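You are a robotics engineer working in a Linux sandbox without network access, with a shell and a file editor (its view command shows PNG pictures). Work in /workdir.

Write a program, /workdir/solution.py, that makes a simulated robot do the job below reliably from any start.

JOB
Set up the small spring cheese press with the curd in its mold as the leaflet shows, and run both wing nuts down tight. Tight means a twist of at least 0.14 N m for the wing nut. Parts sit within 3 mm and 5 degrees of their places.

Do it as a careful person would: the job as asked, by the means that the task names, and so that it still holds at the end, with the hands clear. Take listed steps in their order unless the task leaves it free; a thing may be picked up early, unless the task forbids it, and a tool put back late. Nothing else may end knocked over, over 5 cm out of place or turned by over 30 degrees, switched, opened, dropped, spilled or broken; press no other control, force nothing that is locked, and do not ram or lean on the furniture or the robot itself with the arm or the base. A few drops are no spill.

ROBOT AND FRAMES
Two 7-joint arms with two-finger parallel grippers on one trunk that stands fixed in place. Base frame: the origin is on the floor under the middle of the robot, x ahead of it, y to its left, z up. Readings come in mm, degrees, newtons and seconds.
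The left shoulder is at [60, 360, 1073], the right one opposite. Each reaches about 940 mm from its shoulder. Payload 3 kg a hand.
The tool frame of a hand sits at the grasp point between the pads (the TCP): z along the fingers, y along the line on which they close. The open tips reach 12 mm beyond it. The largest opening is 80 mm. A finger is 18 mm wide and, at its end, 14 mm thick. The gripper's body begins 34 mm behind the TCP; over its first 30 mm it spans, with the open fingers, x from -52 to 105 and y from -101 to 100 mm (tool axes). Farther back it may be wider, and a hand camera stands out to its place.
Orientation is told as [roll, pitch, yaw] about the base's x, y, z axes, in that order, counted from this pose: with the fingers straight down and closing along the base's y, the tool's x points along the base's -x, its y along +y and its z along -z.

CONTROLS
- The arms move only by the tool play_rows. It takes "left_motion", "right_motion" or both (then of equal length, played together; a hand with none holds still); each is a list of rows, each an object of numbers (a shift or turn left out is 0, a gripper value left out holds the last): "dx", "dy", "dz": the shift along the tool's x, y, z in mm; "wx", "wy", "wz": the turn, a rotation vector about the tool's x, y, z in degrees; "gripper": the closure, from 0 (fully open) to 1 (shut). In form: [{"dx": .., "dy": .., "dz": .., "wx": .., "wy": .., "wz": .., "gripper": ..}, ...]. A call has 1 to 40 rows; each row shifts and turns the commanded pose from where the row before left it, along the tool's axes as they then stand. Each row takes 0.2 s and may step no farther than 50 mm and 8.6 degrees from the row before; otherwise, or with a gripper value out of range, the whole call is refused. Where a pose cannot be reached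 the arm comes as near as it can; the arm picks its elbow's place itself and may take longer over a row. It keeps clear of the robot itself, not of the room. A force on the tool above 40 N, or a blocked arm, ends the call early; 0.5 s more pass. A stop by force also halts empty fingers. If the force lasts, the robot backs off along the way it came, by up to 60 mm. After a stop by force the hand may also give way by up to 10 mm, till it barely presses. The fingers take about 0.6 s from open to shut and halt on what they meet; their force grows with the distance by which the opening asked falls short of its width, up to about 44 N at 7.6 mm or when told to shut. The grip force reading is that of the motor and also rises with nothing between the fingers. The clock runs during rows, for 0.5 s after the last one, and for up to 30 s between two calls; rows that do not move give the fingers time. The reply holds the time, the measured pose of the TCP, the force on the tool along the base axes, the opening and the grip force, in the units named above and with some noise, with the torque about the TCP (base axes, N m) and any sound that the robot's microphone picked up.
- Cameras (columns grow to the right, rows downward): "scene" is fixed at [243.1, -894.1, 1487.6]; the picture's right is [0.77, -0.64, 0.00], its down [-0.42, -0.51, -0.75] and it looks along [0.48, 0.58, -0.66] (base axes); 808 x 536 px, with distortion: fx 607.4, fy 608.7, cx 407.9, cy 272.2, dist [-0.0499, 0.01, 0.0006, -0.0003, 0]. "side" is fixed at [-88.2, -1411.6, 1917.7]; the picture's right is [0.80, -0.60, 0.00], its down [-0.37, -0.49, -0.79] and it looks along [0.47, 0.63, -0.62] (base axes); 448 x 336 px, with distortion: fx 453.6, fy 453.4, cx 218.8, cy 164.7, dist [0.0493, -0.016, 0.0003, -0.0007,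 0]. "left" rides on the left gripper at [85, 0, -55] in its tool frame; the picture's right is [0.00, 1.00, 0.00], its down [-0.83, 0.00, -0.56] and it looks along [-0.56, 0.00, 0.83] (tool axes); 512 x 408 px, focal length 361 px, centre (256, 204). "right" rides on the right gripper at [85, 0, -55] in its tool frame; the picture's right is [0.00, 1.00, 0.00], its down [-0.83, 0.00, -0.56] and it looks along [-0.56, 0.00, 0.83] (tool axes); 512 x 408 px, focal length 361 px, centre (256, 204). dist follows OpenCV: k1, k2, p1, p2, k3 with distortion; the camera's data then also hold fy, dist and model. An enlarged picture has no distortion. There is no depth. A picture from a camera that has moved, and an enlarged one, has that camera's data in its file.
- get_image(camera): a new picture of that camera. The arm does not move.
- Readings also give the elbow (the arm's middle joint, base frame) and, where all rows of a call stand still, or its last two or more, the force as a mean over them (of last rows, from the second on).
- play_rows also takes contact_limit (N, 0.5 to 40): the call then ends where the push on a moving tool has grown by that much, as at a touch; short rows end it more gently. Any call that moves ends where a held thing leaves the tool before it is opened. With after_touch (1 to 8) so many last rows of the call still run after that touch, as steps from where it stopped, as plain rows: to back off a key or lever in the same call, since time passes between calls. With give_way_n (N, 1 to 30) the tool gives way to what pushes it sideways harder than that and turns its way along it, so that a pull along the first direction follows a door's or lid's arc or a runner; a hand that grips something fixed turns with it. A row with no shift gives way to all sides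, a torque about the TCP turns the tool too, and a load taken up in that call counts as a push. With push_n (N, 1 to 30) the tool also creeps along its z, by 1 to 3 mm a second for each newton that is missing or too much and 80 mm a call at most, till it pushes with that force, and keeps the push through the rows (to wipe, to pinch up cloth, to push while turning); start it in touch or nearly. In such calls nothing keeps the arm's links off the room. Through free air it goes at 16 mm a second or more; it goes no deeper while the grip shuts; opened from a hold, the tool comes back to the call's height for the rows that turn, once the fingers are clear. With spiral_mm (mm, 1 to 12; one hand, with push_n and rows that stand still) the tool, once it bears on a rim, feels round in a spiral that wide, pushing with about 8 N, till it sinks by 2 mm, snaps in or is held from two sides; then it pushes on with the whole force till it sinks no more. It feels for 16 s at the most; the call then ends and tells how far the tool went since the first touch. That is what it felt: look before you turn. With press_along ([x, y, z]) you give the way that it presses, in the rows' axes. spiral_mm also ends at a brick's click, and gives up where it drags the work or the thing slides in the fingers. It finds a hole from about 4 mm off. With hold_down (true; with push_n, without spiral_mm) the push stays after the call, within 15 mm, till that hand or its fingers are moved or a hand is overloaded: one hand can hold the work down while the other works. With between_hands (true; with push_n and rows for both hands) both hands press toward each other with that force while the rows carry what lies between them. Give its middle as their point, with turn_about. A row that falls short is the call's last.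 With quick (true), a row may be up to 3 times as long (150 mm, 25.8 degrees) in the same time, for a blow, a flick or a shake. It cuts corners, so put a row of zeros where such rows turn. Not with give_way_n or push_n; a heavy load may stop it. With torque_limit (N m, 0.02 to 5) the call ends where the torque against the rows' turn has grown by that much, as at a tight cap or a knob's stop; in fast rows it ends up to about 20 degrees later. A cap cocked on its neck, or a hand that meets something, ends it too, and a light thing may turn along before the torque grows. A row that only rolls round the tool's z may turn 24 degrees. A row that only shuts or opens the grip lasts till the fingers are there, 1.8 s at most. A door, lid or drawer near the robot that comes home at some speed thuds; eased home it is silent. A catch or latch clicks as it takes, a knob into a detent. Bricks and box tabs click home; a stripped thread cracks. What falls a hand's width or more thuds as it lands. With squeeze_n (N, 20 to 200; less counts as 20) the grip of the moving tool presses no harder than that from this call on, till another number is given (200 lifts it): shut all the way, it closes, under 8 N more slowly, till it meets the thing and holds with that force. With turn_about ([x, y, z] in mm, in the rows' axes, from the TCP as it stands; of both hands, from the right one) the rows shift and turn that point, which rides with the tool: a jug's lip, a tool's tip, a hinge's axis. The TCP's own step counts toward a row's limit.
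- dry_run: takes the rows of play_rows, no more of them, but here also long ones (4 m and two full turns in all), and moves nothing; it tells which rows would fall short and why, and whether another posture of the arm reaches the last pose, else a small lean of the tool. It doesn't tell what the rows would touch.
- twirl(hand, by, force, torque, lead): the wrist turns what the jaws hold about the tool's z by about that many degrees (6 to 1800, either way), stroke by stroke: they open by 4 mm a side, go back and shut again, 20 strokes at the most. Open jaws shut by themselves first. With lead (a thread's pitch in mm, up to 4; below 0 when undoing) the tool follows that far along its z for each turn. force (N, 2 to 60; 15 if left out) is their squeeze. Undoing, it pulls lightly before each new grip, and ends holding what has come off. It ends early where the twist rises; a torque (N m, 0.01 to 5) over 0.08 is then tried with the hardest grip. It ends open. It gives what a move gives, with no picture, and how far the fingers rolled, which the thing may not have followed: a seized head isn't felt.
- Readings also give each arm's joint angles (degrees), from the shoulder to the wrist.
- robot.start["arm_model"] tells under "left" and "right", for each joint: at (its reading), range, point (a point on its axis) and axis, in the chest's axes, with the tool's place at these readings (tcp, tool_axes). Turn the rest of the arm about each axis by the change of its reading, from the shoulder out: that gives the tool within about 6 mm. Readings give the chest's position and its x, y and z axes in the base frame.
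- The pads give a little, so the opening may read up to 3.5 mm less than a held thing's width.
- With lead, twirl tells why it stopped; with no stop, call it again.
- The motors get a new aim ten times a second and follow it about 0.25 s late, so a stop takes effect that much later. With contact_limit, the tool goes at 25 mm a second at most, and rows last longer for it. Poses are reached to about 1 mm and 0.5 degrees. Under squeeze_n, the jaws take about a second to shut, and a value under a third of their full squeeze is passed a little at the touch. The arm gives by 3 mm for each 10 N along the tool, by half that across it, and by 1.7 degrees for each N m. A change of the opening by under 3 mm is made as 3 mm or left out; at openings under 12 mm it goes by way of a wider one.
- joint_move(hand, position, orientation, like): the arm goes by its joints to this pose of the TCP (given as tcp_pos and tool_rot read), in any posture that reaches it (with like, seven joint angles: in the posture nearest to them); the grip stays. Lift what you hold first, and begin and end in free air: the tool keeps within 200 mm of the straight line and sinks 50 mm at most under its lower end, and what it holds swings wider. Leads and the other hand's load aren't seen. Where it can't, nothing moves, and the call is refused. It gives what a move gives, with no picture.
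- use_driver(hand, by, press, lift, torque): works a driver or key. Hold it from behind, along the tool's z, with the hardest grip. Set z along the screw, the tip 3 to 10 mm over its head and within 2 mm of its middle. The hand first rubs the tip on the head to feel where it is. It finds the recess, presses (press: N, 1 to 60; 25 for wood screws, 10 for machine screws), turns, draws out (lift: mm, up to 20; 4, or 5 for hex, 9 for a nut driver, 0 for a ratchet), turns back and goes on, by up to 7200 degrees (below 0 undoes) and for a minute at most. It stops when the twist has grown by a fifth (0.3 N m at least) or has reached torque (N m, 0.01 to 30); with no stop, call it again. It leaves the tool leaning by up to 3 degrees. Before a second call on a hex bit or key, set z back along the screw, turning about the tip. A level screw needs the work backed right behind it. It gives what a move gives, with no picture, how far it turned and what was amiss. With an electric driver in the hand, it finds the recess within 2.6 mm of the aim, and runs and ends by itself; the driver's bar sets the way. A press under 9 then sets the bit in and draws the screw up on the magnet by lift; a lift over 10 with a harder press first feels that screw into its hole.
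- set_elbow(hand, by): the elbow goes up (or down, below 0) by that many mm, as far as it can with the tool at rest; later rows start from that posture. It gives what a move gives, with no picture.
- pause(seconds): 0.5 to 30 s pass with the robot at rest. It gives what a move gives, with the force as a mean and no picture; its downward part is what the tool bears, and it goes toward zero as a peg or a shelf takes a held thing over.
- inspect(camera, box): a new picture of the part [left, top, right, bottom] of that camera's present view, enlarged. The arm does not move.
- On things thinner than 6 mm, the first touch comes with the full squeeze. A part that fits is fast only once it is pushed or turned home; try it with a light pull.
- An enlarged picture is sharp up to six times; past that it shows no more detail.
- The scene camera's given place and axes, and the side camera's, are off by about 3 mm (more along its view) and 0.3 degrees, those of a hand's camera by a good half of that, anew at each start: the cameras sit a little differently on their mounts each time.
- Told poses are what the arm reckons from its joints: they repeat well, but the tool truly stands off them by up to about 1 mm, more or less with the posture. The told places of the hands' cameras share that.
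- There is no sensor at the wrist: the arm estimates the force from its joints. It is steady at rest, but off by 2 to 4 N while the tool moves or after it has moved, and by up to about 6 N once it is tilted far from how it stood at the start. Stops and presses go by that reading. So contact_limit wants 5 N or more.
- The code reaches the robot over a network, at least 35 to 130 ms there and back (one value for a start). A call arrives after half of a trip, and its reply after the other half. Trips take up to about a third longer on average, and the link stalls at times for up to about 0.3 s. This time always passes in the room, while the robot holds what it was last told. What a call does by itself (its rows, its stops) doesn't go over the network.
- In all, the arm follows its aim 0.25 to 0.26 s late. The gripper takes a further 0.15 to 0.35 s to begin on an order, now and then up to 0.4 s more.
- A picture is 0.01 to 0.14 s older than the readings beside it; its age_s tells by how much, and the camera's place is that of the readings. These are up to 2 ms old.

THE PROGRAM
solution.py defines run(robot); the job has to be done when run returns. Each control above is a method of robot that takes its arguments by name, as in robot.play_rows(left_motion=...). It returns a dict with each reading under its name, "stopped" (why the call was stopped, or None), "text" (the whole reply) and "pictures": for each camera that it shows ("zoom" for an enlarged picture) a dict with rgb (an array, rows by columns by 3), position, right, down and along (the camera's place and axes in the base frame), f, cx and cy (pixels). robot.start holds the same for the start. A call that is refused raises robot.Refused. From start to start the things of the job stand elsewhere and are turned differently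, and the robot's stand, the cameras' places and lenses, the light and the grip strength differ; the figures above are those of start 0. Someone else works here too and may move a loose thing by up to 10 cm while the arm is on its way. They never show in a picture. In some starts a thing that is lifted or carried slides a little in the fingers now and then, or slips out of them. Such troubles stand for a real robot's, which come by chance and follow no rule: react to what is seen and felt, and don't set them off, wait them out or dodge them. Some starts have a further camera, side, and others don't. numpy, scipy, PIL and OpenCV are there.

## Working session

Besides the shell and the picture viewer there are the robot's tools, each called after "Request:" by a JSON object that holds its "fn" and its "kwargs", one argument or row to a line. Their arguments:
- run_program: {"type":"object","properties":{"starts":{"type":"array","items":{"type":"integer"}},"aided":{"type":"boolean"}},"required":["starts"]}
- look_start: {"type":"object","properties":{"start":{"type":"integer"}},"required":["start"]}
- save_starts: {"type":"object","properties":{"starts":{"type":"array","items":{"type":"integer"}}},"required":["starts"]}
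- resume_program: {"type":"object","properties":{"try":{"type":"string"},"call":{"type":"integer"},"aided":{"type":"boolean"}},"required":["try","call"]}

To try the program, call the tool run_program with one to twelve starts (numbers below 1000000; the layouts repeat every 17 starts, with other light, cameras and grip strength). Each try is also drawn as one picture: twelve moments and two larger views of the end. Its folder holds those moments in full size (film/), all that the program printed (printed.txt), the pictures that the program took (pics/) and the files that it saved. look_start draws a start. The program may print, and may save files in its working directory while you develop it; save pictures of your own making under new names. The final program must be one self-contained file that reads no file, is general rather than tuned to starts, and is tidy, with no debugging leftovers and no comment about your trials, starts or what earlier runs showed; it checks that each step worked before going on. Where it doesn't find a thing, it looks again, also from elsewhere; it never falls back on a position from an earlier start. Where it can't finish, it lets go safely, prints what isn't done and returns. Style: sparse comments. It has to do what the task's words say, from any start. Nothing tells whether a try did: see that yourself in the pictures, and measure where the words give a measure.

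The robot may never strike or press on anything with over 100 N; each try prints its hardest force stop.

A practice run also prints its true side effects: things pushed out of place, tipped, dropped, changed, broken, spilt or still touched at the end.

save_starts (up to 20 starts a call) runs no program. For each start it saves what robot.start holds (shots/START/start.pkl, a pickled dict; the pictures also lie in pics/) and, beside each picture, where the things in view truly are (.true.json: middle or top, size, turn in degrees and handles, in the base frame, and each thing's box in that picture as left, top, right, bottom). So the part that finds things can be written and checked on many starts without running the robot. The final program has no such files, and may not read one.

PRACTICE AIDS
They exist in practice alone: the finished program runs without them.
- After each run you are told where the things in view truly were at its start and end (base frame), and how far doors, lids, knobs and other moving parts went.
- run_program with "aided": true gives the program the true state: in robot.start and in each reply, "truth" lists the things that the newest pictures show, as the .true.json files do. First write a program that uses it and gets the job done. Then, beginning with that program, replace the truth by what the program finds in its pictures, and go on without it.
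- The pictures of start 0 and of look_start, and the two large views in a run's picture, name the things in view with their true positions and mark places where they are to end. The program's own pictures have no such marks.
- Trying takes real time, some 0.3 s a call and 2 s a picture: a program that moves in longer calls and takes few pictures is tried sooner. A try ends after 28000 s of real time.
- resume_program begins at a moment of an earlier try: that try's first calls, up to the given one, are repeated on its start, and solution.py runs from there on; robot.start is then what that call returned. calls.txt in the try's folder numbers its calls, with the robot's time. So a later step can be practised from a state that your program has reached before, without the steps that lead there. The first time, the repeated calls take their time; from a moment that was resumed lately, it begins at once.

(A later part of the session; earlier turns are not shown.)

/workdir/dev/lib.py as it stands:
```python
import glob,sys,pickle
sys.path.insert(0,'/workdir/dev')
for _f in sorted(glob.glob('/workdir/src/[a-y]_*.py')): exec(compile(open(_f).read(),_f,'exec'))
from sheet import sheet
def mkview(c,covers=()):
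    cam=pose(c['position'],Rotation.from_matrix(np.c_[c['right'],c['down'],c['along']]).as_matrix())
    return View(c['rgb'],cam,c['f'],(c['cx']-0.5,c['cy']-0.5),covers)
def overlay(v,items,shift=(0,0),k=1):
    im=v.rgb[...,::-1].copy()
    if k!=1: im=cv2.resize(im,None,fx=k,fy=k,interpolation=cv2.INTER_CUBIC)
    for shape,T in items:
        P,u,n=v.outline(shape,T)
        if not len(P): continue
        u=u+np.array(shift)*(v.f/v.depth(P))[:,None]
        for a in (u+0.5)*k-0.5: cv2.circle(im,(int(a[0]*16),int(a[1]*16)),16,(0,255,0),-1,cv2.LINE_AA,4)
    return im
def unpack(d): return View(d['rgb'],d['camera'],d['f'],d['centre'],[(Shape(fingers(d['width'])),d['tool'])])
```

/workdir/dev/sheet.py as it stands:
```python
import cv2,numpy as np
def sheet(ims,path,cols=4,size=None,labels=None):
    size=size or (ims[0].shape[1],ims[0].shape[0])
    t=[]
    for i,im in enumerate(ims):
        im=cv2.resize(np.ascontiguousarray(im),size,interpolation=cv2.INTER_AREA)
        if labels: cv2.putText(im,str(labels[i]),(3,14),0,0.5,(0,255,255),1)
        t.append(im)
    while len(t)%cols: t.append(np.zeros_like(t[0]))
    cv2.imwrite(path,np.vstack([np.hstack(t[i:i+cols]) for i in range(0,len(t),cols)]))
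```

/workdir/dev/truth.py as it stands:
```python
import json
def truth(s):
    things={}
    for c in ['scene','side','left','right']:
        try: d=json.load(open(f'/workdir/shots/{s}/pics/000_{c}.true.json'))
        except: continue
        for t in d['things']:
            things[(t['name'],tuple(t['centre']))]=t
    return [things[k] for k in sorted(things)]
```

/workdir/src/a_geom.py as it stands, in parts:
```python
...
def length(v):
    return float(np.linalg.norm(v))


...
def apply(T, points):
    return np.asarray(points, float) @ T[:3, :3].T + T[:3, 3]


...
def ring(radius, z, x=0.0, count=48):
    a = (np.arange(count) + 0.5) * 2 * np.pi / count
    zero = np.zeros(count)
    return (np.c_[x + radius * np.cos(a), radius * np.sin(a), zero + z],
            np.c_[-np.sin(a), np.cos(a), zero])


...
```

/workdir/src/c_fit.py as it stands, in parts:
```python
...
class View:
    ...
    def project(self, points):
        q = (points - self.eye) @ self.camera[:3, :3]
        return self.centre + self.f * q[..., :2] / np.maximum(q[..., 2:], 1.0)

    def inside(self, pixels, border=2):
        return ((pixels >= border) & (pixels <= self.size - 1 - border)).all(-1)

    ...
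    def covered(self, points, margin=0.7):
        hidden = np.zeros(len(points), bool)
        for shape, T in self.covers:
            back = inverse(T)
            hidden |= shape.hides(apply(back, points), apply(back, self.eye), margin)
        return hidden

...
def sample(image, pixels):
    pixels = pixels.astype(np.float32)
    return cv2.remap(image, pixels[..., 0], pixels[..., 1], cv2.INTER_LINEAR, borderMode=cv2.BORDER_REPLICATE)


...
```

Request:
{"fn": "run_program", "kwargs": {
  "starts": [6,7,8,9,10,11,12,13,14,15,16]
}}

```text
start 6: the program ran to its end; ended at 50 s after 51 calls; force stops 0; side effects: none; picture: runs/009_start6/film.png
truly, at the start (base frame, mm): spring press base middle [850.0, -209.0, 825.0], turned 176.0 degrees; whey dish middle [774.0, 211.0, 768.0], turned 153.0 degrees; cheese mold middle [798.0, 50.0, 787.0], turned 133.0 degrees; drained curd middle [839.0, -385.0, 778.0], turned -90.0 degrees; maple follower middle [920.0, -418.0, 761.0], turned -68.0 degrees; walnut pusher middle [819.0, -512.0, 772.0], turned 94.0 degrees; oak crossbar middle [755.0, -465.0, 774.0], turned -90.0 degrees; spring cup middle [627.0, 88.0, 750.0], turned 115.0 degrees; press spring middle [886.0, 164.0, 759.0], turned -50.0 degrees; wide washer middle [685.0, 55.0, 766.0], turned -90.0 degrees; spring cup middle [685.0, -375.0, 762.0], turned -90.0 degrees; press spring middle [714.0, -585.0, 771.0], turned -4.0 degrees; wide washer middle [685.0, -495.0, 766.0], turned -90.0 degrees; wing nut middle [680.0, -233.0, 753.0], turned 170.0 degrees; wing nut middle [622.0, -609.0, 753.0], turned 38.0 degrees
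truly, at the end (base frame, mm): spring press base middle [850.0, -209.0, 825.0], turned 176.0 degrees; whey dish middle [774.0, 211.0, 768.0], turned 153.0 degrees; cheese mold middle [798.0, 50.0, 787.0], turned 133.0 degrees; drained curd middle [839.0, -385.0, 778.0], turned -90.0 degrees; maple follower middle [920.0, -418.0, 761.0], turned -68.0 degrees; walnut pusher middle [819.0, -512.0, 772.0], turned 94.0 degrees; oak crossbar middle [755.0, -465.0, 774.0], turned -90.0 degrees; spring cup middle [627.0, 88.0, 750.0], turned 115.0 degrees; press spring middle [886.0, 164.0, 759.0], turned -50.0 degrees; wide washer middle [685.0, 55.0, 766.0], turned -90.0 degrees; spring cup middle [685.0, -375.0, 762.0], turned -90.0 degrees; press spring middle [714.0, -585.0, 771.0], turned -4.0 degrees; wide washer middle [685.0, -495.0, 766.0], turned -90.0 degrees; wing nut middle [680.0, -233.0, 753.0], turned 170.0 degrees; wing nut middle [622.0, -609.0, 753.0], turned 38.0 degrees
real 41.148658752441406

start 7: the program ran to its end; ended at 47 s after 51 calls; force stops 0; side effects: none; picture: runs/009_start7/film.png
truly, at the start (base frame, mm): spring press base middle [734.0, -189.0, 825.0], turned -12.0 degrees; whey dish middle [816.0, 252.0, 765.0], turned -6.0 degrees; cheese mold middle [753.0, 102.0, 787.0], turned -82.0 degrees; drained curd middle [839.0, -335.0, 778.0], turned -90.0 degrees; maple follower middle [913.0, -507.0, 761.0], turned -11.0 degrees; walnut pusher middle [926.0, -419.0, 760.0], turned -30.0 degrees; oak crossbar middle [755.0, -415.0, 774.0], turned -90.0 degrees; spring cup middle [690.0, 193.0, 762.0], turned -87.0 degrees; press spring middle [646.0, 205.0, 771.0], turned -168.0 degrees; wide washer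 middle [633.0, 126.0, 766.0], turned -82.0 degrees; spring cup middle [658.0, -321.0, 762.0], turned -23.0 degrees; press spring middle [679.0, -523.0, 771.0], turned -158.0 degrees; wide washer middle [685.0, -445.0, 766.0], turned -90.0 degrees; wing nut middle [679.0, 49.0, 765.0], turned 76.0 degrees; wing nut middle [631.0, -444.0, 755.0], turned 3.0 degrees; cheese mold board middle [703.0, 166.0, 758.0], turned -82.0 degrees
truly, at the end (base frame, mm): spring press base middle [734.0, -189.0, 825.0], turned -12.0 degrees; whey dish middle [816.0, 252.0, 765.0], turned -6.0 degrees; cheese mold middle [753.0, 102.0, 787.0], turned -82.0 degrees; drained curd middle [839.0, -335.0, 778.0], turned -90.0 degrees; maple follower middle [913.0, -507.0, 761.0], turned -11.0 degrees; walnut pusher middle [926.0, -419.0, 760.0], turned -30.0 degrees; oak crossbar middle [755.0, -415.0, 774.0], turned -90.0 degrees; spring cup middle [690.0, 193.0, 762.0], turned -87.0 degrees; press spring middle [646.0, 205.0, 771.0], turned -168.0 degrees; wide washer middle [633.0, 126.0, 766.0], turned -82.0 degrees; spring cup middle [658.0, -321.0, 762.0], turned -23.0 degrees; press spring middle [679.0, -523.0, 771.0], turned -158.0 degrees; wide washer middle [685.0, -445.0, 766.0], turned -90.0 degrees; wing nut middle [679.0, 49.0, 765.0], turned 76.0 degrees; wing nut middle [631.0, -444.0, 755.0], turned 3.0 degrees
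real 41.5028760433197

start 8: the program ran to its end; ended at 44 s after 51 calls; force stops 0; side effects: none; picture: runs/009_start8/film.png
truly, at the start (base frame, mm): spring press base middle [797.0, -173.0, 825.0], turned -92.0 degrees; whey dish middle [825.0, 205.0, 768.0], turned -59.0 degrees; cheese mold middle [766.0, 28.0, 787.0], turned 4.0 degrees; drained curd middle [839.0, -385.0, 778.0], turned -90.0 degrees; maple follower middle [915.0, -464.0, 761.0], turned 37.0 degrees; walnut pusher middle [894.0, -553.0, 767.0], turned -155.0 degrees; oak crossbar middle [755.0, -465.0, 774.0], turned -90.0 degrees; spring cup middle [899.0, 88.0, 750.0], turned -163.0 degrees; press spring middle [705.0, 114.0, 771.0], turned 111.0 degrees; wide washer middle [685.0, 55.0, 766.0], turned -90.0 degrees; spring cup middle [702.0, -388.0, 762.0], turned -91.0 degrees; press spring middle [726.0, -615.0, 759.0], turned -118.0 degrees; wide washer middle [685.0, -495.0, 766.0], turned -90.0 degrees; wing nut middle [653.0, -29.0, 765.0], turned 37.0 degrees; wing nut middle [632.0, -618.0, 753.0], turned 27.0 degrees; cheese mold board middle [760.0, 85.0, 758.0], turned -90.0 degrees
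truly, at the end (base frame, mm): spring press base middle [797.0, -173.0, 825.0], turned -92.0 degrees; whey dish middle [825.0, 205.0, 768.0], turned -59.0 degrees; cheese mold middle [766.0, 28.0, 787.0], turned 4.0 degrees; drained curd middle [839.0, -385.0, 778.0], turned -90.0 degrees; maple follower middle [915.0, -464.0, 761.0], turned 37.0 degrees; walnut pusher middle [894.0, -553.0, 767.0], turned -155.0 degrees; oak crossbar middle [755.0, -465.0, 774.0], turned -90.0 degrees; spring cup middle [899.0, 88.0, 750.0], turned -163.0 degrees; press spring middle [705.0, 114.0, 771.0], turned 111.0 degrees; wide washer middle [685.0, 55.0, 766.0], turned -90.0 degrees; spring cup middle [702.0, -388.0, 762.0], turned -91.0 degrees; press spring middle [726.0, -615.0, 759.0], turned -118.0 degrees; wide washer middle [685.0, -495.0, 766.0], turned -90.0 degrees; wing nut middle [653.0, -29.0, 765.0], turned 37.0 degrees; wing nut middle [632.0, -618.0, 753.0], turned 27.0 degrees
real 41.25897789001465

start 9: the program ran to its end; ended at 49 s after 51 calls; force stops 0; side effects: none; picture: runs/009_start9/film.png
truly, at the start (base frame, mm): spring press base middle [829.0, -213.0, 825.0], turned 150.0 degrees; whey dish middle [823.0, 155.0, 768.0], turned -123.0 degrees; cheese mold middle [748.0, 24.0, 787.0], turned 111.0 degrees; drained curd middle [839.0, -385.0, 778.0], turned -90.0 degrees; maple follower middle [904.0, -431.0, 767.0], turned -1.0 degrees; walnut pusher middle [923.0, -539.0, 760.0], turned -24.0 degrees; oak crossbar middle [755.0, -465.0, 774.0], turned -90.0 degrees; spring cup middle [639.0, 206.0, 756.0], turned 96.0 degrees; press spring middle [723.0, 199.0, 771.0], turned 121.0 degrees; wide washer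 middle [685.0, 55.0, 766.0], turned -90.0 degrees; spring cup middle [645.0, -394.0, 762.0], turned 142.0 degrees; press spring middle [649.0, -629.0, 759.0], turned 172.0 degrees; wide washer middle [685.0, -495.0, 766.0], turned -90.0 degrees; wing nut middle [750.0, -45.0, 765.0], turned 4.0 degrees; wing nut middle [625.0, -561.0, 753.0], turned -61.0 degrees; cheese mold board middle [760.0, 85.0, 758.0], turned -90.0 degrees
truly, at the end (base frame, mm): spring press base middle [829.0, -213.0, 825.0], turned 150.0 degrees; whey dish middle [823.0, 155.0, 768.0], turned -123.0 degrees; cheese mold middle [748.0, 24.0, 787.0], turned 111.0 degrees; drained curd middle [839.0, -385.0, 778.0], turned -90.0 degrees; maple follower middle [904.0, -431.0, 767.0], turned -1.0 degrees; walnut pusher middle [923.0, -539.0, 760.0], turned -24.0 degrees; oak crossbar middle [755.0, -465.0, 774.0], turned -90.0 degrees; spring cup middle [639.0, 206.0, 756.0], turned 96.0 degrees; press spring middle [723.0, 199.0, 771.0], turned 121.0 degrees; wide washer middle [685.0, 55.0, 766.0], turned -90.0 degrees; spring cup middle [645.0, -394.0, 762.0], turned 142.0 degrees; press spring middle [649.0, -629.0, 759.0], turned 172.0 degrees; wide washer middle [685.0, -495.0, 766.0], turned -90.0 degrees; wing nut middle [750.0, -45.0, 765.0], turned 4.0 degrees; wing nut middle [625.0, -561.0, 753.0], turned -61.0 degrees
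real 41.89044189453125

start 10: the program ran to its end; ended at 48 s after 51 calls; force stops 0; side effects: none; picture: runs/009_start10/film.png
truly, at the start (base frame, mm): spring press base middle [795.0, -231.0, 825.0], turned -164.0 degrees; whey dish middle [799.0, 167.0, 768.0], turned 139.0 degrees; cheese mold middle [800.0, 15.0, 787.0], turned -90.0 degrees; drained curd middle [839.0, -385.0, 778.0], turned -90.0 degrees; maple follower middle [901.0, -562.0, 767.0], turned 10.0 degrees; walnut pusher middle [929.0, -437.0, 760.0], turned -27.0 degrees; oak crossbar middle [755.0, -465.0, 774.0], turned -90.0 degrees; spring cup middle [623.0, 136.0, 750.0], turned 99.0 degrees; press spring middle [896.0, 132.0, 759.0], turned -92.0 degrees; wide washer middle [685.0, 55.0, 766.0], turned -90.0 degrees; spring cup middle [708.0, -374.0, 762.0], turned 18.0 degrees; press spring middle [730.0, -617.0, 759.0], turned 135.0 degrees; wide washer middle [685.0, -495.0, 766.0], turned -90.0 degrees; wing nut middle [685.0, -57.0, 753.0], turned -11.0 degrees; wing nut middle [641.0, -581.0, 765.0], turned -135.0 degrees; cheese mold board middle [760.0, 85.0, 758.0], turned -90.0 degrees
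truly, at the end (base frame, mm): spring press base middle [795.0, -231.0, 825.0], turned -164.0 degrees; whey dish middle [799.0, 167.0, 768.0], turned 139.0 degrees; cheese mold middle [800.0, 15.0, 787.0], turned -90.0 degrees; drained curd middle [839.0, -385.0, 778.0], turned -90.0 degrees; maple follower middle [901.0, -562.0, 767.0], turned 10.0 degrees; walnut pusher middle [929.0, -437.0, 760.0], turned -27.0 degrees; oak crossbar middle [755.0, -465.0, 774.0], turned -90.0 degrees; spring cup middle [623.0, 136.0, 750.0], turned 99.0 degrees; press spring middle [896.0, 132.0, 759.0], turned -92.0 degrees; wide washer middle [685.0, 55.0, 766.0], turned -90.0 degrees; spring cup middle [708.0, -374.0, 762.0], turned 18.0 degrees; press spring middle [730.0, -617.0, 759.0], turned 135.0 degrees; wide washer middle [685.0, -495.0, 766.0], turned -90.0 degrees; wing nut middle [685.0, -57.0, 753.0], turned -11.0 degrees; wing nut middle [641.0, -581.0, 765.0], turned -135.0 degrees
real 42.11083126068115

start 11: the program ran to its end; ended at 42 s after 50 calls; force stops 0; side effects: none; picture: runs/009_start11/film.png
truly, at the start (base frame, mm): spring press base middle [812.0, -172.0, 825.0], turned -10.0 degrees; whey dish middle [738.0, 237.0, 768.0], turned 19.0 degrees; cheese mold middle [800.0, 65.0, 787.0], turned -90.0 degrees; drained curd middle [839.0, -335.0, 778.0], turned -90.0 degrees; maple follower middle [845.0, -507.0, 773.0], turned -84.0 degrees; walnut pusher middle [919.0, -475.0, 760.0], turned -158.0 degrees; oak crossbar middle [755.0, -415.0, 774.0], turned -90.0 degrees; spring cup middle [883.0, 233.0, 756.0], turned -29.0 degrees; press spring middle [623.0, 188.0, 759.0], turned 145.0 degrees; wide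 washer middle [685.0, 105.0, 766.0], turned -90.0 degrees; spring cup middle [708.0, -326.0, 762.0], turned -10.0 degrees; press spring middle [712.0, -397.0, 771.0], turned -158.0 degrees; wide washer middle [685.0, -445.0, 766.0], turned -90.0 degrees; wing nut middle [727.0, -10.0, 752.0], turned -30.0 degrees; wing nut middle [734.0, -563.0, 752.0], turned 64.0 degrees
truly, at the end (base frame, mm): spring press base middle [812.0, -172.0, 825.0], turned -10.0 degrees; whey dish middle [738.0, 237.0, 768.0], turned 19.0 degrees; cheese mold middle [800.0, 65.0, 787.0], turned -90.0 degrees; drained curd middle [839.0, -335.0, 778.0], turned -90.0 degrees; maple follower middle [845.0, -507.0, 773.0], turned -84.0 degrees; walnut pusher middle [919.0, -475.0, 760.0], turned -158.0 degrees; oak crossbar middle [755.0, -415.0, 774.0], turned -90.0 degrees; spring cup middle [883.0, 233.0, 756.0], turned -29.0 degrees; press spring middle [623.0, 188.0, 759.0], turned 145.0 degrees; wide washer middle [685.0, 105.0, 766.0], turned -90.0 degrees; spring cup middle [708.0, -326.0, 762.0], turned -10.0 degrees; press spring middle [712.0, -397.0, 771.0], turned -158.0 degrees; wide washer middle [685.0, -445.0, 766.0], turned -90.0 degrees; wing nut middle [727.0, -10.0, 752.0], turned -30.0 degrees; wing nut middle [734.0, -563.0, 752.0], turned 64.0 degrees
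real 36.45797777175903

start 12: the program ran to its end; ended at 48 s after 51 calls; force stops 0; side effects: none; picture: runs/009_start12/film.png
truly, at the start (base frame, mm): spring press base middle [812.0, -203.0, 825.0], turned 4.0 degrees; whey dish middle [815.0, 228.0, 768.0], turned -27.0 degrees; cheese mold middle [761.0, 88.0, 787.0], turned 168.0 degrees; drained curd middle [843.0, -347.0, 778.0], turned -91.0 degrees; maple follower middle [866.0, -427.0, 773.0], turned -92.0 degrees; walnut pusher middle [938.0, -416.0, 760.0], turned 70.0 degrees; oak crossbar middle [758.0, -426.0, 774.0], turned -91.0 degrees; spring cup middle [842.0, 119.0, 762.0], turned 141.0 degrees; press spring middle [896.0, 115.0, 759.0], turned -99.0 degrees; wide washer middle [685.0, 105.0, 766.0], turned -90.0 degrees; spring cup middle [647.0, -338.0, 762.0], turned 172.0 degrees; press spring middle [685.0, -407.0, 771.0], turned -158.0 degrees; wide washer middle [688.0, -455.0, 766.0], turned -91.0 degrees; wing nut middle [714.0, 6.0, 765.0], turned -69.0 degrees; wing nut middle [637.0, -509.0, 755.0], turned 69.0 degrees; cheese mold board middle [760.0, 135.0, 758.0], turned -90.0 degrees
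truly, at the end (base frame, mm): spring press base middle [812.0, -203.0, 825.0], turned 4.0 degrees; whey dish middle [815.0, 228.0, 768.0], turned -27.0 degrees; cheese mold middle [761.0, 88.0, 787.0], turned 168.0 degrees; drained curd middle [843.0, -347.0, 778.0], turned -91.0 degrees; maple follower middle [866.0, -427.0, 773.0], turned -92.0 degrees; walnut pusher middle [938.0, -416.0, 760.0], turned 70.0 degrees; oak crossbar middle [758.0, -426.0, 774.0], turned -91.0 degrees; spring cup middle [842.0, 119.0, 762.0], turned 141.0 degrees; press spring middle [896.0, 115.0, 759.0], turned -99.0 degrees; wide washer middle [685.0, 105.0, 766.0], turned -90.0 degrees; spring cup middle [647.0, -338.0, 762.0], turned 172.0 degrees; press spring middle [685.0, -407.0, 771.0], turned -158.0 degrees; wide washer middle [688.0, -455.0, 766.0], turned -91.0 degrees; wing nut middle [714.0, 6.0, 765.0], turned -69.0 degrees; wing nut middle [637.0, -509.0, 755.0], turned 69.0 degrees
real 43.830814361572266

start 13: the program ran to its end; ended at 49 s after 51 calls; force stops 0; side effects: none; picture: runs/009_start13/film.png
truly, at the start (base frame, mm): spring press base middle [840.0, -191.0, 825.0], turned -176.0 degrees; whey dish middle [790.0, 157.0, 768.0], turned 174.0 degrees; cheese mold middle [806.0, 35.0, 787.0], turned 31.0 degrees; drained curd middle [839.0, -385.0, 778.0], turned -90.0 degrees; maple follower middle [821.0, -524.0, 773.0], turned 46.0 degrees; walnut pusher middle [926.0, -481.0, 760.0], turned -170.0 degrees; oak crossbar middle [755.0, -465.0, 774.0], turned -90.0 degrees; spring cup middle [633.0, 119.0, 750.0], turned 103.0 degrees; press spring middle [695.0, 211.0, 771.0], turned -175.0 degrees; wide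 washer middle [685.0, 55.0, 766.0], turned -90.0 degrees; spring cup middle [641.0, -387.0, 762.0], turned 2.0 degrees; press spring middle [621.0, -524.0, 759.0], turned -78.0 degrees; wide washer middle [685.0, -495.0, 766.0], turned -90.0 degrees; wing nut middle [673.0, -91.0, 753.0], turned 99.0 degrees; wing nut middle [678.0, -624.0, 753.0], turned -126.0 degrees; cheese mold board middle [760.0, 85.0, 758.0], turned -90.0 degrees
truly, at the end (base frame, mm): spring press base middle [840.0, -191.0, 825.0], turned -176.0 degrees; whey dish middle [790.0, 157.0, 768.0], turned 174.0 degrees; cheese mold middle [806.0, 35.0, 787.0], turned 31.0 degrees; drained curd middle [839.0, -385.0, 778.0], turned -90.0 degrees; maple follower middle [821.0, -524.0, 773.0], turned 46.0 degrees; walnut pusher middle [926.0, -481.0, 760.0], turned -170.0 degrees; oak crossbar middle [755.0, -465.0, 774.0], turned -90.0 degrees; spring cup middle [633.0, 119.0, 750.0], turned 103.0 degrees; press spring middle [695.0, 211.0, 771.0], turned -175.0 degrees; wide washer middle [685.0, 55.0, 766.0], turned -90.0 degrees; spring cup middle [641.0, -387.0, 762.0], turned 2.0 degrees; press spring middle [621.0, -524.0, 759.0], turned -78.0 degrees; wide washer middle [685.0, -495.0, 766.0], turned -90.0 degrees; wing nut middle [673.0, -91.0, 753.0], turned 99.0 degrees; wing nut middle [678.0, -624.0, 753.0], turned -126.0 degrees
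real 45.42465305328369

start 14: the program ran to its end; ended at 52 s after 51 calls; force stops 0; side effects: none; picture: runs/009_start14/film.png
truly, at the start (base frame, mm): spring press base middle [797.0, -135.0, 825.0], turned 21.0 degrees; whey dish middle [904.0, 112.0, 763.0], turned 129.0 degrees; cheese mold middle [762.0, 72.0, 787.0], turned 115.0 degrees; drained curd middle [923.0, -320.0, 766.0], turned -115.0 degrees; maple follower middle [820.0, -381.0, 773.0], turned -20.0 degrees; walnut pusher middle [910.0, -482.0, 760.0], turned 25.0 degrees; oak crossbar middle [755.0, -415.0, 774.0], turned -90.0 degrees; spring cup middle [658.0, 168.0, 762.0], turned -116.0 degrees; press spring middle [630.0, 260.0, 759.0], turned -40.0 degrees; wide washer middle [685.0, 105.0, 766.0], turned -90.0 degrees; spring cup middle [705.0, -347.0, 762.0], turned 153.0 degrees; press spring middle [683.0, -558.0, 759.0], turned -63.0 degrees; wide washer middle [685.0, -445.0, 766.0], turned -90.0 degrees; wing nut middle [696.0, 51.0, 765.0], turned 89.0 degrees; wing nut middle [620.0, -385.0, 755.0], turned 84.0 degrees; cheese mold board middle [760.0, 135.0, 758.0], turned -90.0 degrees
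truly, at the end (base frame, mm): spring press base middle [797.0, -135.0, 825.0], turned 21.0 degrees; whey dish middle [904.0, 112.0, 763.0], turned 129.0 degrees; cheese mold middle [762.0, 72.0, 787.0], turned 115.0 degrees; drained curd middle [923.0, -320.0, 766.0], turned -115.0 degrees; maple follower middle [820.0, -381.0, 773.0], turned -20.0 degrees; walnut pusher middle [910.0, -482.0, 760.0], turned 25.0 degrees; oak crossbar middle [755.0, -415.0, 774.0], turned -90.0 degrees; spring cup middle [658.0, 168.0, 762.0], turned -116.0 degrees; press spring middle [630.0, 260.0, 759.0], turned -40.0 degrees; wide washer middle [685.0, 105.0, 766.0], turned -90.0 degrees; spring cup middle [705.0, -347.0, 762.0], turned 153.0 degrees; press spring middle [683.0, -558.0, 759.0], turned -63.0 degrees; wide washer middle [685.0, -445.0, 766.0], turned -90.0 degrees; wing nut middle [696.0, 51.0, 765.0], turned 89.0 degrees; wing nut middle [620.0, -385.0, 755.0], turned 84.0 degrees
real 46.318915367126465

start 15: the program ran to its end; ended at 49 s after 51 calls; force stops 0; side effects: none; picture: runs/009_start15/film.png
truly, at the start (base frame, mm): spring press base middle [818.0, -199.0, 825.0], turned -78.0 degrees; whey dish middle [836.0, 187.0, 768.0], turned 86.0 degrees; cheese mold middle [781.0, 46.0, 787.0], turned 25.0 degrees; drained curd middle [839.0, -385.0, 778.0], turned -90.0 degrees; maple follower middle [923.0, -423.0, 761.0], turned -152.0 degrees; walnut pusher middle [819.0, -484.0, 772.0], turned 101.0 degrees; oak crossbar middle [755.0, -465.0, 774.0], turned -90.0 degrees; spring cup middle [753.0, 198.0, 762.0], turned -25.0 degrees; press spring middle [753.0, 140.0, 771.0], turned 70.0 degrees; wide washer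 middle [689.0, 55.0, 766.0], turned -90.0 degrees; spring cup middle [658.0, -382.0, 762.0], turned -65.0 degrees; press spring middle [616.0, -554.0, 753.0], turned 90.0 degrees; wide washer middle [685.0, -495.0, 766.0], turned -90.0 degrees; wing nut middle [652.0, -124.0, 753.0], turned -11.0 degrees; wing nut middle [631.0, -612.0, 753.0], turned -64.0 degrees; cheese mold board middle [764.0, 85.0, 758.0], turned -90.0 degrees
truly, at the end (base frame, mm): spring press base middle [818.0, -199.0, 825.0], turned -78.0 degrees; whey dish middle [836.0, 187.0, 768.0], turned 86.0 degrees; cheese mold middle [781.0, 46.0, 787.0], turned 25.0 degrees; drained curd middle [839.0, -385.0, 778.0], turned -90.0 degrees; maple follower middle [923.0, -423.0, 761.0], turned -152.0 degrees; walnut pusher middle [819.0, -484.0, 772.0], turned 101.0 degrees; oak crossbar middle [755.0, -465.0, 774.0], turned -90.0 degrees; spring cup middle [753.0, 198.0, 762.0], turned -25.0 degrees; press spring middle [753.0, 140.0, 771.0], turned 70.0 degrees; wide washer middle [689.0, 55.0, 766.0], turned -90.0 degrees; spring cup middle [658.0, -382.0, 762.0], turned -65.0 degrees; press spring middle [616.0, -554.0, 753.0], turned 90.0 degrees; wide washer middle [685.0, -495.0, 766.0], turned -90.0 degrees; wing nut middle [652.0, -124.0, 753.0], turned -11.0 degrees; wing nut middle [631.0, -612.0, 753.0], turned -64.0 degrees
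real 44.11735510826111

start 16: the program ran to its end; ended at 50 s after 51 calls; force stops 0; side effects: none; picture: runs/009_start16/film.png
truly, at the start (base frame, mm): spring press base middle [823.0, -140.0, 825.0], turned 73.0 degrees; whey dish middle [745.0, 203.0, 768.0], turned -2.0 degrees; cheese mold middle [800.0, 65.0, 787.0], turned -90.0 degrees; drained curd middle [839.0, -335.0, 778.0], turned -90.0 degrees; maple follower middle [810.0, -431.0, 773.0], turned -178.0 degrees; walnut pusher middle [869.0, -511.0, 772.0], turned 19.0 degrees; oak crossbar middle [755.0, -415.0, 774.0], turned -90.0 degrees; spring cup middle [640.0, 149.0, 756.0], turned -146.0 degrees; press spring middle [651.0, 214.0, 771.0], turned -138.0 degrees; wide washer middle [685.0, 105.0, 766.0], turned -90.0 degrees; spring cup middle [808.0, -525.0, 762.0], turned 32.0 degrees; press spring middle [630.0, -408.0, 759.0], turned -25.0 degrees; wide washer middle [685.0, -445.0, 766.0], turned -90.0 degrees; wing nut middle [667.0, -7.0, 754.0], turned 148.0 degrees; wing nut middle [650.0, -493.0, 764.0], turned 109.0 degrees; cheese mold board middle [760.0, 135.0, 758.0], turned -90.0 degrees
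truly, at the end (base frame, mm): spring press base middle [823.0, -140.0, 825.0], turned 73.0 degrees; whey dish middle [745.0, 203.0, 768.0], turned -2.0 degrees; cheese mold middle [800.0, 65.0, 787.0], turned -90.0 degrees; drained curd middle [839.0, -335.0, 778.0], turned -90.0 degrees; maple follower middle [810.0, -431.0, 773.0], turned -178.0 degrees; walnut pusher middle [869.0, -511.0, 772.0], turned 19.0 degrees; oak crossbar middle [755.0, -415.0, 774.0], turned -90.0 degrees; spring cup middle [640.0, 149.0, 756.0], turned -146.0 degrees; press spring middle [651.0, 214.0, 771.0], turned -138.0 degrees; wide washer middle [685.0, 105.0, 766.0], turned -90.0 degrees; spring cup middle [808.0, -525.0, 762.0], turned 32.0 degrees; press spring middle [630.0, -408.0, 759.0], turned -25.0 degrees; wide washer middle [685.0, -445.0, 766.0], turned -90.0 degrees; wing nut middle [667.0, -7.0, 754.0], turned 148.0 degrees; wing nut middle [650.0, -493.0, 764.0], turned 109.0 degrees
real 43.8235559463501
```

```bash
cd /workdir; mkdir -p data; for s in $(seq 0 16); do cp runs/00[89]_start$s/data.pkl data/s$s.pkl; done; grep -h False runs/00[89]*/log.txt | head; python3 - <<'E'
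import sys; sys.path.insert(0,'/workdir/dev')
from lib import *
ims=[]
for s in range(12):
    d=pickle.load(open(f'data/s{s}.pkl','rb'))
    X,Y=np.meshgrid(np.arange(1080,500,-1.),np.arange(380,-780,-1.),indexing='ij')
    P=np.stack([X,Y,X*0+757],-1)
    best=np.full(X.shape,1e9); im=np.zeros(X.shape+(3,),np.uint8)
    for p in d['survey']:
        v=unpack(p); u=v.project(P); ok=v.inside(u)&~((u[...,1]>265)&(abs(u[...,0]-256)>100))
        dist=np.where(ok,np.hypot(X-v.eye[0],Y-v.eye[1]),1e9)
        m=dist<best; im[m]=sample(v.rgb,u)[m]; best=np.minimum(best,dist)
    ims.append(im[...,::-1])
sheet(ims,'dev/v.png',3,(640,320),list(range(12)))
E
```

```text
(no output)
```

View /workdir/dev/v.png

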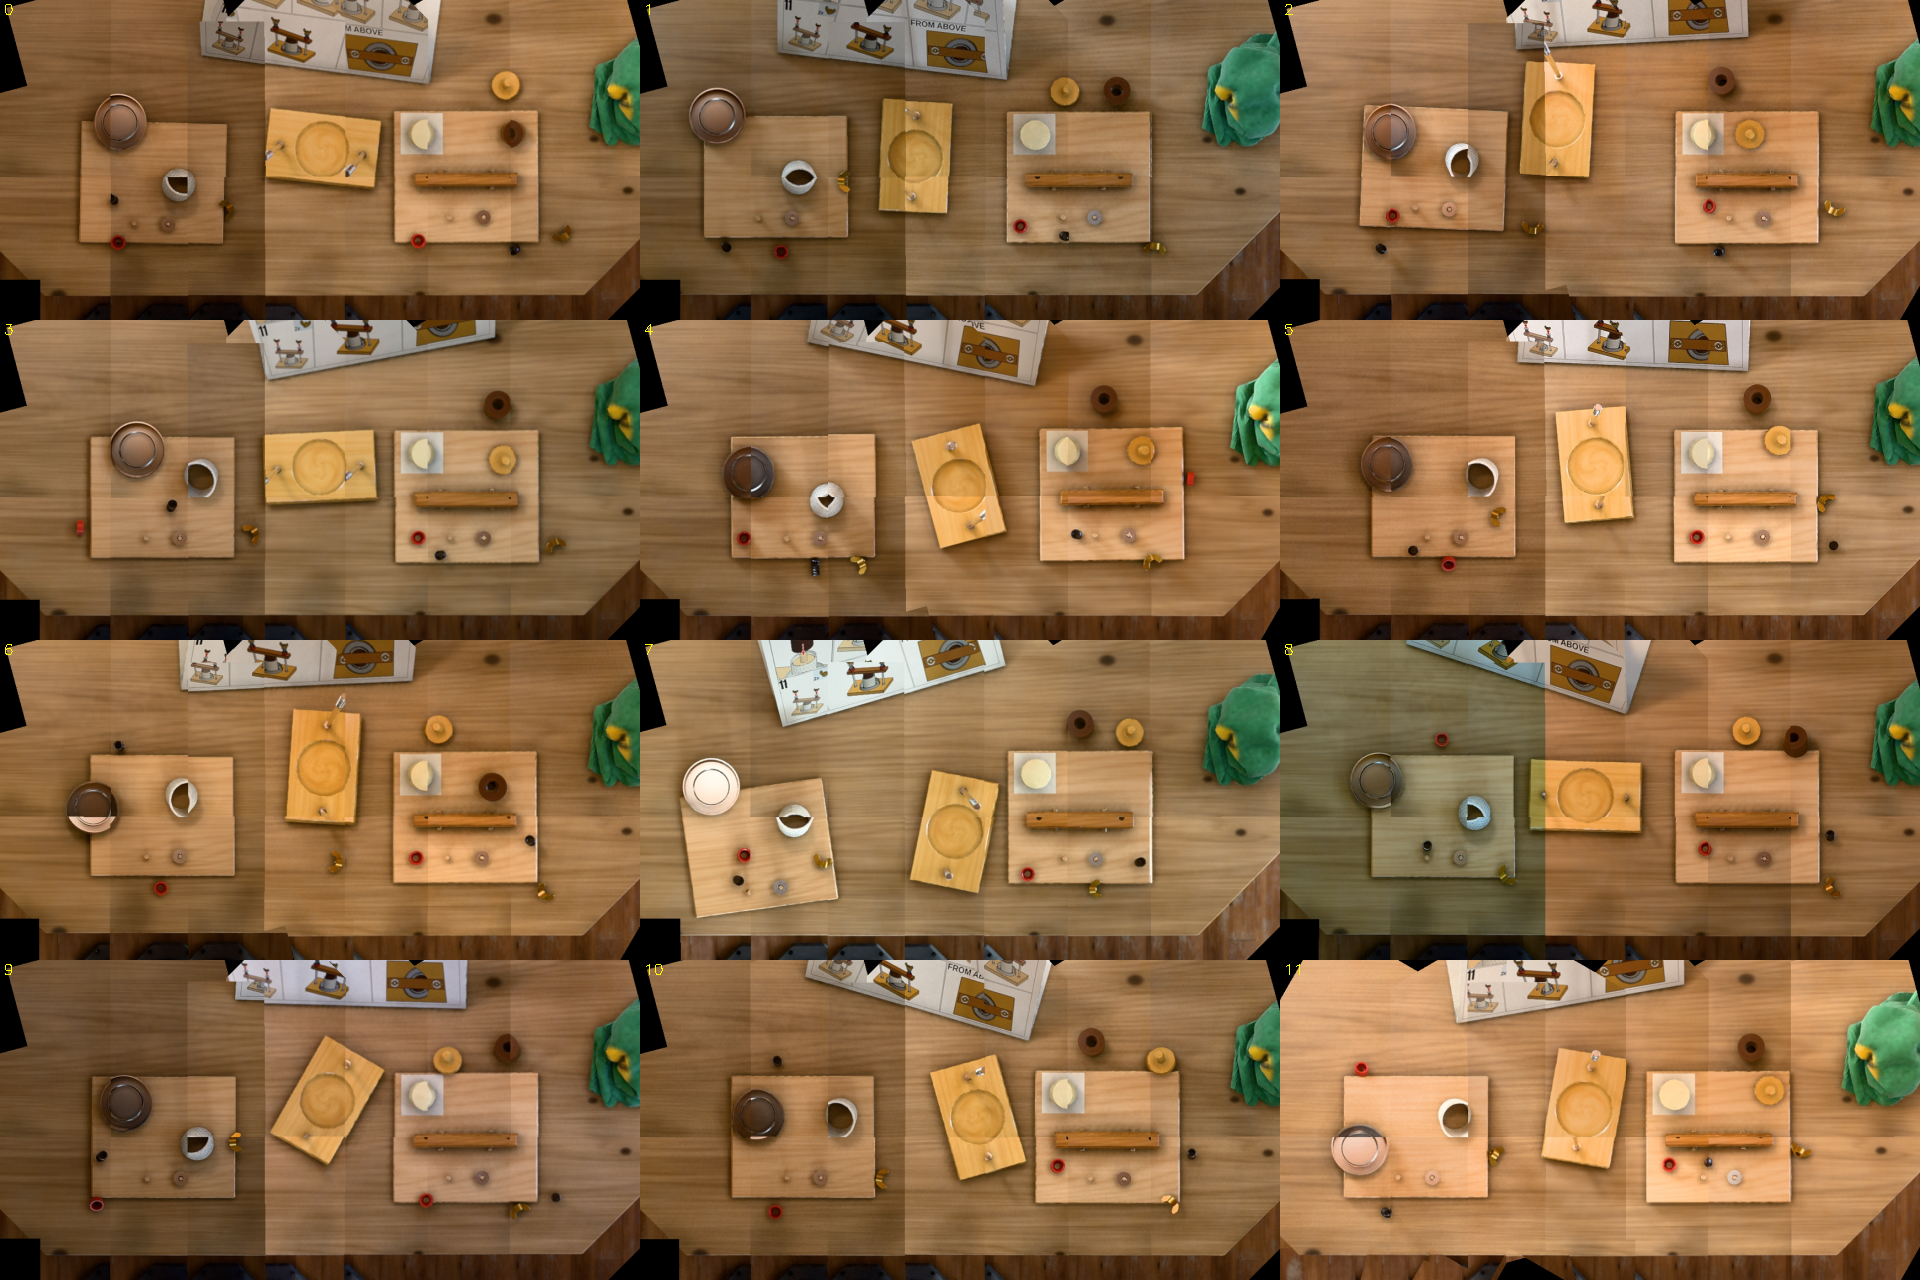

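```bash
cd /workdir; cat >> dev/lib.py <<'E'
from truth import truth
KIND={'cheese mold':'mold','drained curd':'curd','maple follower':'follower','oak crossbar':'bar','press spring':'spring','spring cup':'cup','spring press base':'base','walnut pusher':'pusher','whey dish':'dish','wide washer':'washer','wing nut':'nut','cheese mold board':'board','curd board':'board'}
def survey_views(s): return [unpack(p) for p in pickle.load(open(f'/workdir/data/s{s}.pkl','rb'))['survey']]
E
python3 - <<'E'
import sys; sys.path.insert(0,'/workdir/dev')
from lib import *
import matplotlib; matplotlib.use('Agg')
E
python3 - <<'E'
import sys; sys.path.insert(0,'/workdir/dev')
from lib import *
from collections import defaultdict
S=defaultdict(list); crops=defaultdict(list)
pts={'mold':ring(27.6,30)[0],'curd':np.vstack([ring(r,21)[0] for r in(8,14,20)]),'follower':np.vstack([ring(r,-4)[0] for r in(14,20)]),'pusher':np.vstack([ring(r,15)[0] for r in(14,20)]),
 'cup':np.vstack([ring(r,2)[0] for r in(3,7,10)]),'spring':np.vstack([ring(r,0)[0] for r in(2,4,6)]),'nut':np.vstack([ring(r,3)[0] for r in(2,5,8)]),'washer':ring(9,1)[0],'dish':ring(20,-9)[0],'base':ring(56,-60)[0],'bar':ring(9,7)[0]}
for s in range(17):
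    vs=survey_views(s)
    for v in vs: v.med=np.median(v.tones[::4,::4].reshape(-1,3),0)
    for t in truth(s):
        k=KIND.get(t['name'])
        if k not in pts: continue
        c=np.array(t['centre'])
        near=sorted(vs,key=lambda v:length((v.eye-c)[:2]))
        n=0;vals=[]
        for v in near[:4]:
            P=pts[k]+c; u=v.project(P)
            if not v.inside(u).all() or v.covered(P,3).any(): continue
            vals.append(np.median(sample(v.tones,u[None])[0],0)-v.med)
            if n==0:
                q=v.project(c).astype(int); crops[k].append(cv2.getRectSubPix(v.rgb[...,::-1].copy(),(48,48),(float(q[0]),float(q[1]))))
            n+=1
        S[k]+=vals
np.set_printoptions(precision=2,suppress=True)
for k,a in S.items():
    a=np.array(a); print(k,len(a),*[np.percentile(a[:,i],[1,10,50,90,99]) for i in range(3)])
sheet(sum([crops[k][:34]+[np.zeros((48,48,3),np.uint8)]*(34-len(crops[k][:34])) for k in('nut','washer','spring','cup')],[]),'dev/v.png',17,(96,96))
E
```

```text
mold 48 [0.17 0.39 0.59 0.73 0.81] [-0.4  -0.38 -0.35 -0.31 -0.16] [-0.43 -0.4  -0.36 -0.3  -0.2 ]
curd 50 [0.27 0.38 0.47 0.56 0.64] [-0.32 -0.29 -0.27 -0.24 -0.22] [-0.25 -0.21 -0.18 -0.16 -0.12]
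follower 44 [-0.01  0.05  0.14  0.25  0.43] [-0.07  0.08  0.11  0.15  0.16] [-0.05  0.24  0.33  0.43  0.52]
bar 67 [-0.24 -0.19 -0.07  0.08  0.16] [0.18 0.22 0.25 0.28 0.3 ] [0.13 0.27 0.4  0.47 0.5 ]
spring 106 [-1.65 -1.51 -1.21 -0.92 -0.56] [-0.54 -0.27 -0.02  0.11  0.19] [-0.53 -0.35 -0.12  0.15  0.34]
cup 104 [-1.38 -1.08 -0.78 -0.53 -0.28] [0.97 1.22 1.46 1.61 1.73] [0.08 0.22 0.39 0.53 0.59]
base 36 [0.11 0.15 0.25 0.4  0.45] [-0.01  0.    0.03  0.04  0.05] [0.03 0.08 0.15 0.21 0.23]
pusher 34 [-1.   -0.97 -0.79 -0.46 -0.24] [0.13 0.3  0.43 0.51 0.54] [-0.02  0.16  0.5   0.6   0.64]
dish 55 [-0.84 -0.57 -0.18  0.65  0.8 ] [-0.4  -0.24 -0.01  0.2   0.26] [-0.4  -0.3  -0.11  0.16  0.29]
washer 120 [-0.63 -0.46 -0.05  0.38  0.5 ] [-0.33 -0.2   0.01  0.21  0.34] [-0.37 -0.3  -0.11  0.12  0.41]
nut 116 [-0.88 -0.66 -0.42 -0.18  0.01] [-0.01  0.04  0.14  0.23  0.33] [0.17 0.33 0.62 0.83 0.92]Traceback (most recent call last):
  File "<stdin>", line 3, in <module>
ModuleNotFoundError: No module named 'matplotlib'
```

View /workdir/dev/v.png

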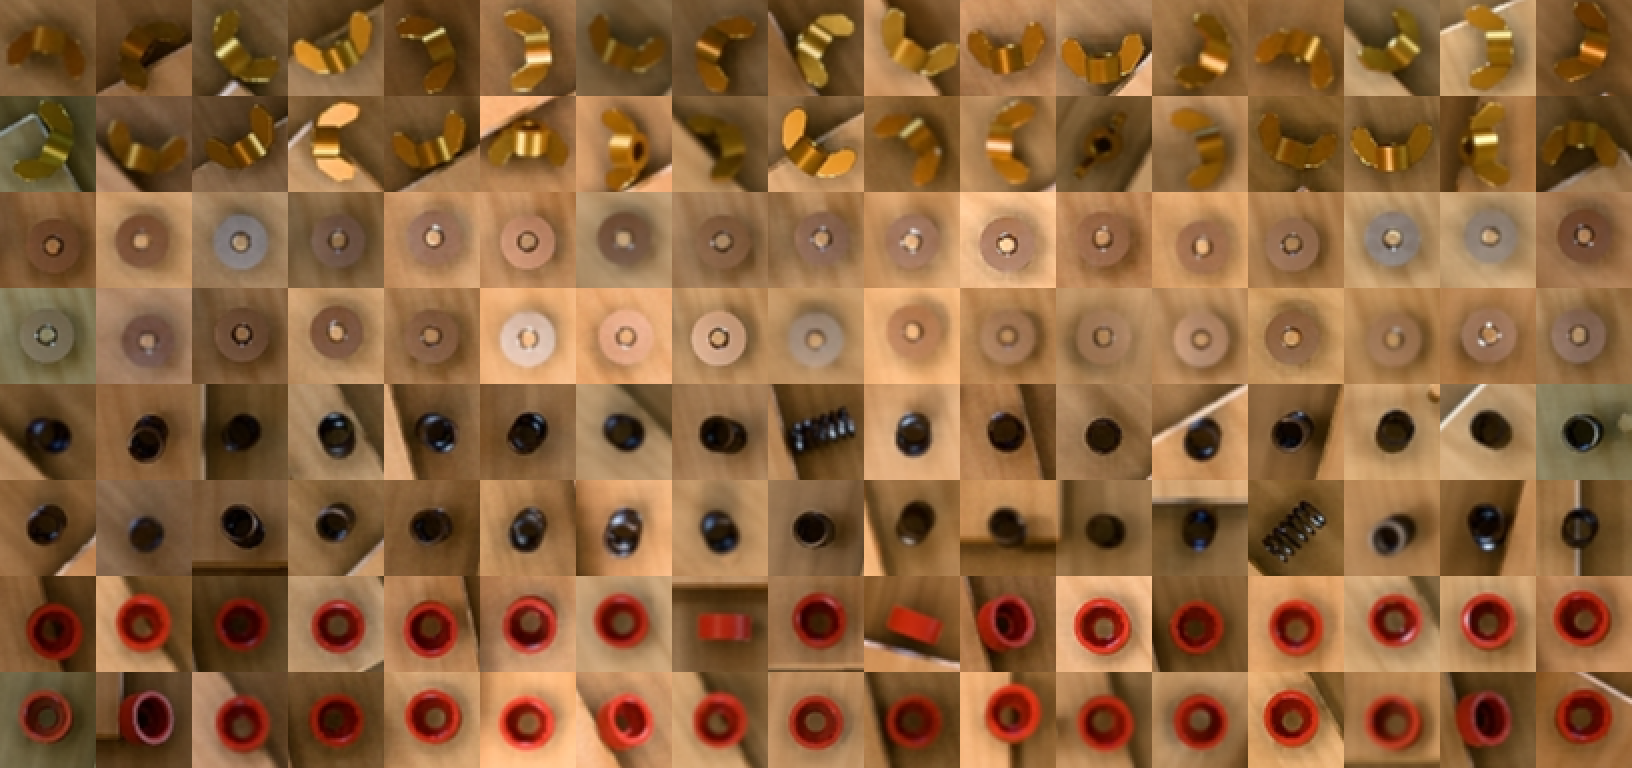

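```bash
cd /workdir; python3 - <<'E'
import sys; sys.path.insert(0,'/workdir/dev')
from lib import *
ims=[]
for s in (0,3,8,11):
    d=pickle.load(open(f'data/s{s}.pkl','rb'))
    for i,p in enumerate(d['fingers']):
        v=unpack(p); sg=(-1,1)[i%2]
        Y,Z=np.meshgrid(np.arange(32,62,1/12),np.arange(16,-14,-1/12))
        P=apply(p['tool'],np.stack([Y*0+9,sg*Y,Z],-1))
        im=sample(v.rgb,v.project(P))[...,::-1].copy()
        im=((im/255.)**0.6*255).astype(np.uint8)
        for y in range(35,62,5): im[::4,(y-32)*12]=(255,255,0)
        for z in range(-10,16,5): im[(16-z)*12,::4]=(255,255,0) if z else (255,0,255)
        ims.append(im)
sheet(ims,'dev/v.png',4)
E
```

```text
(no output)
```

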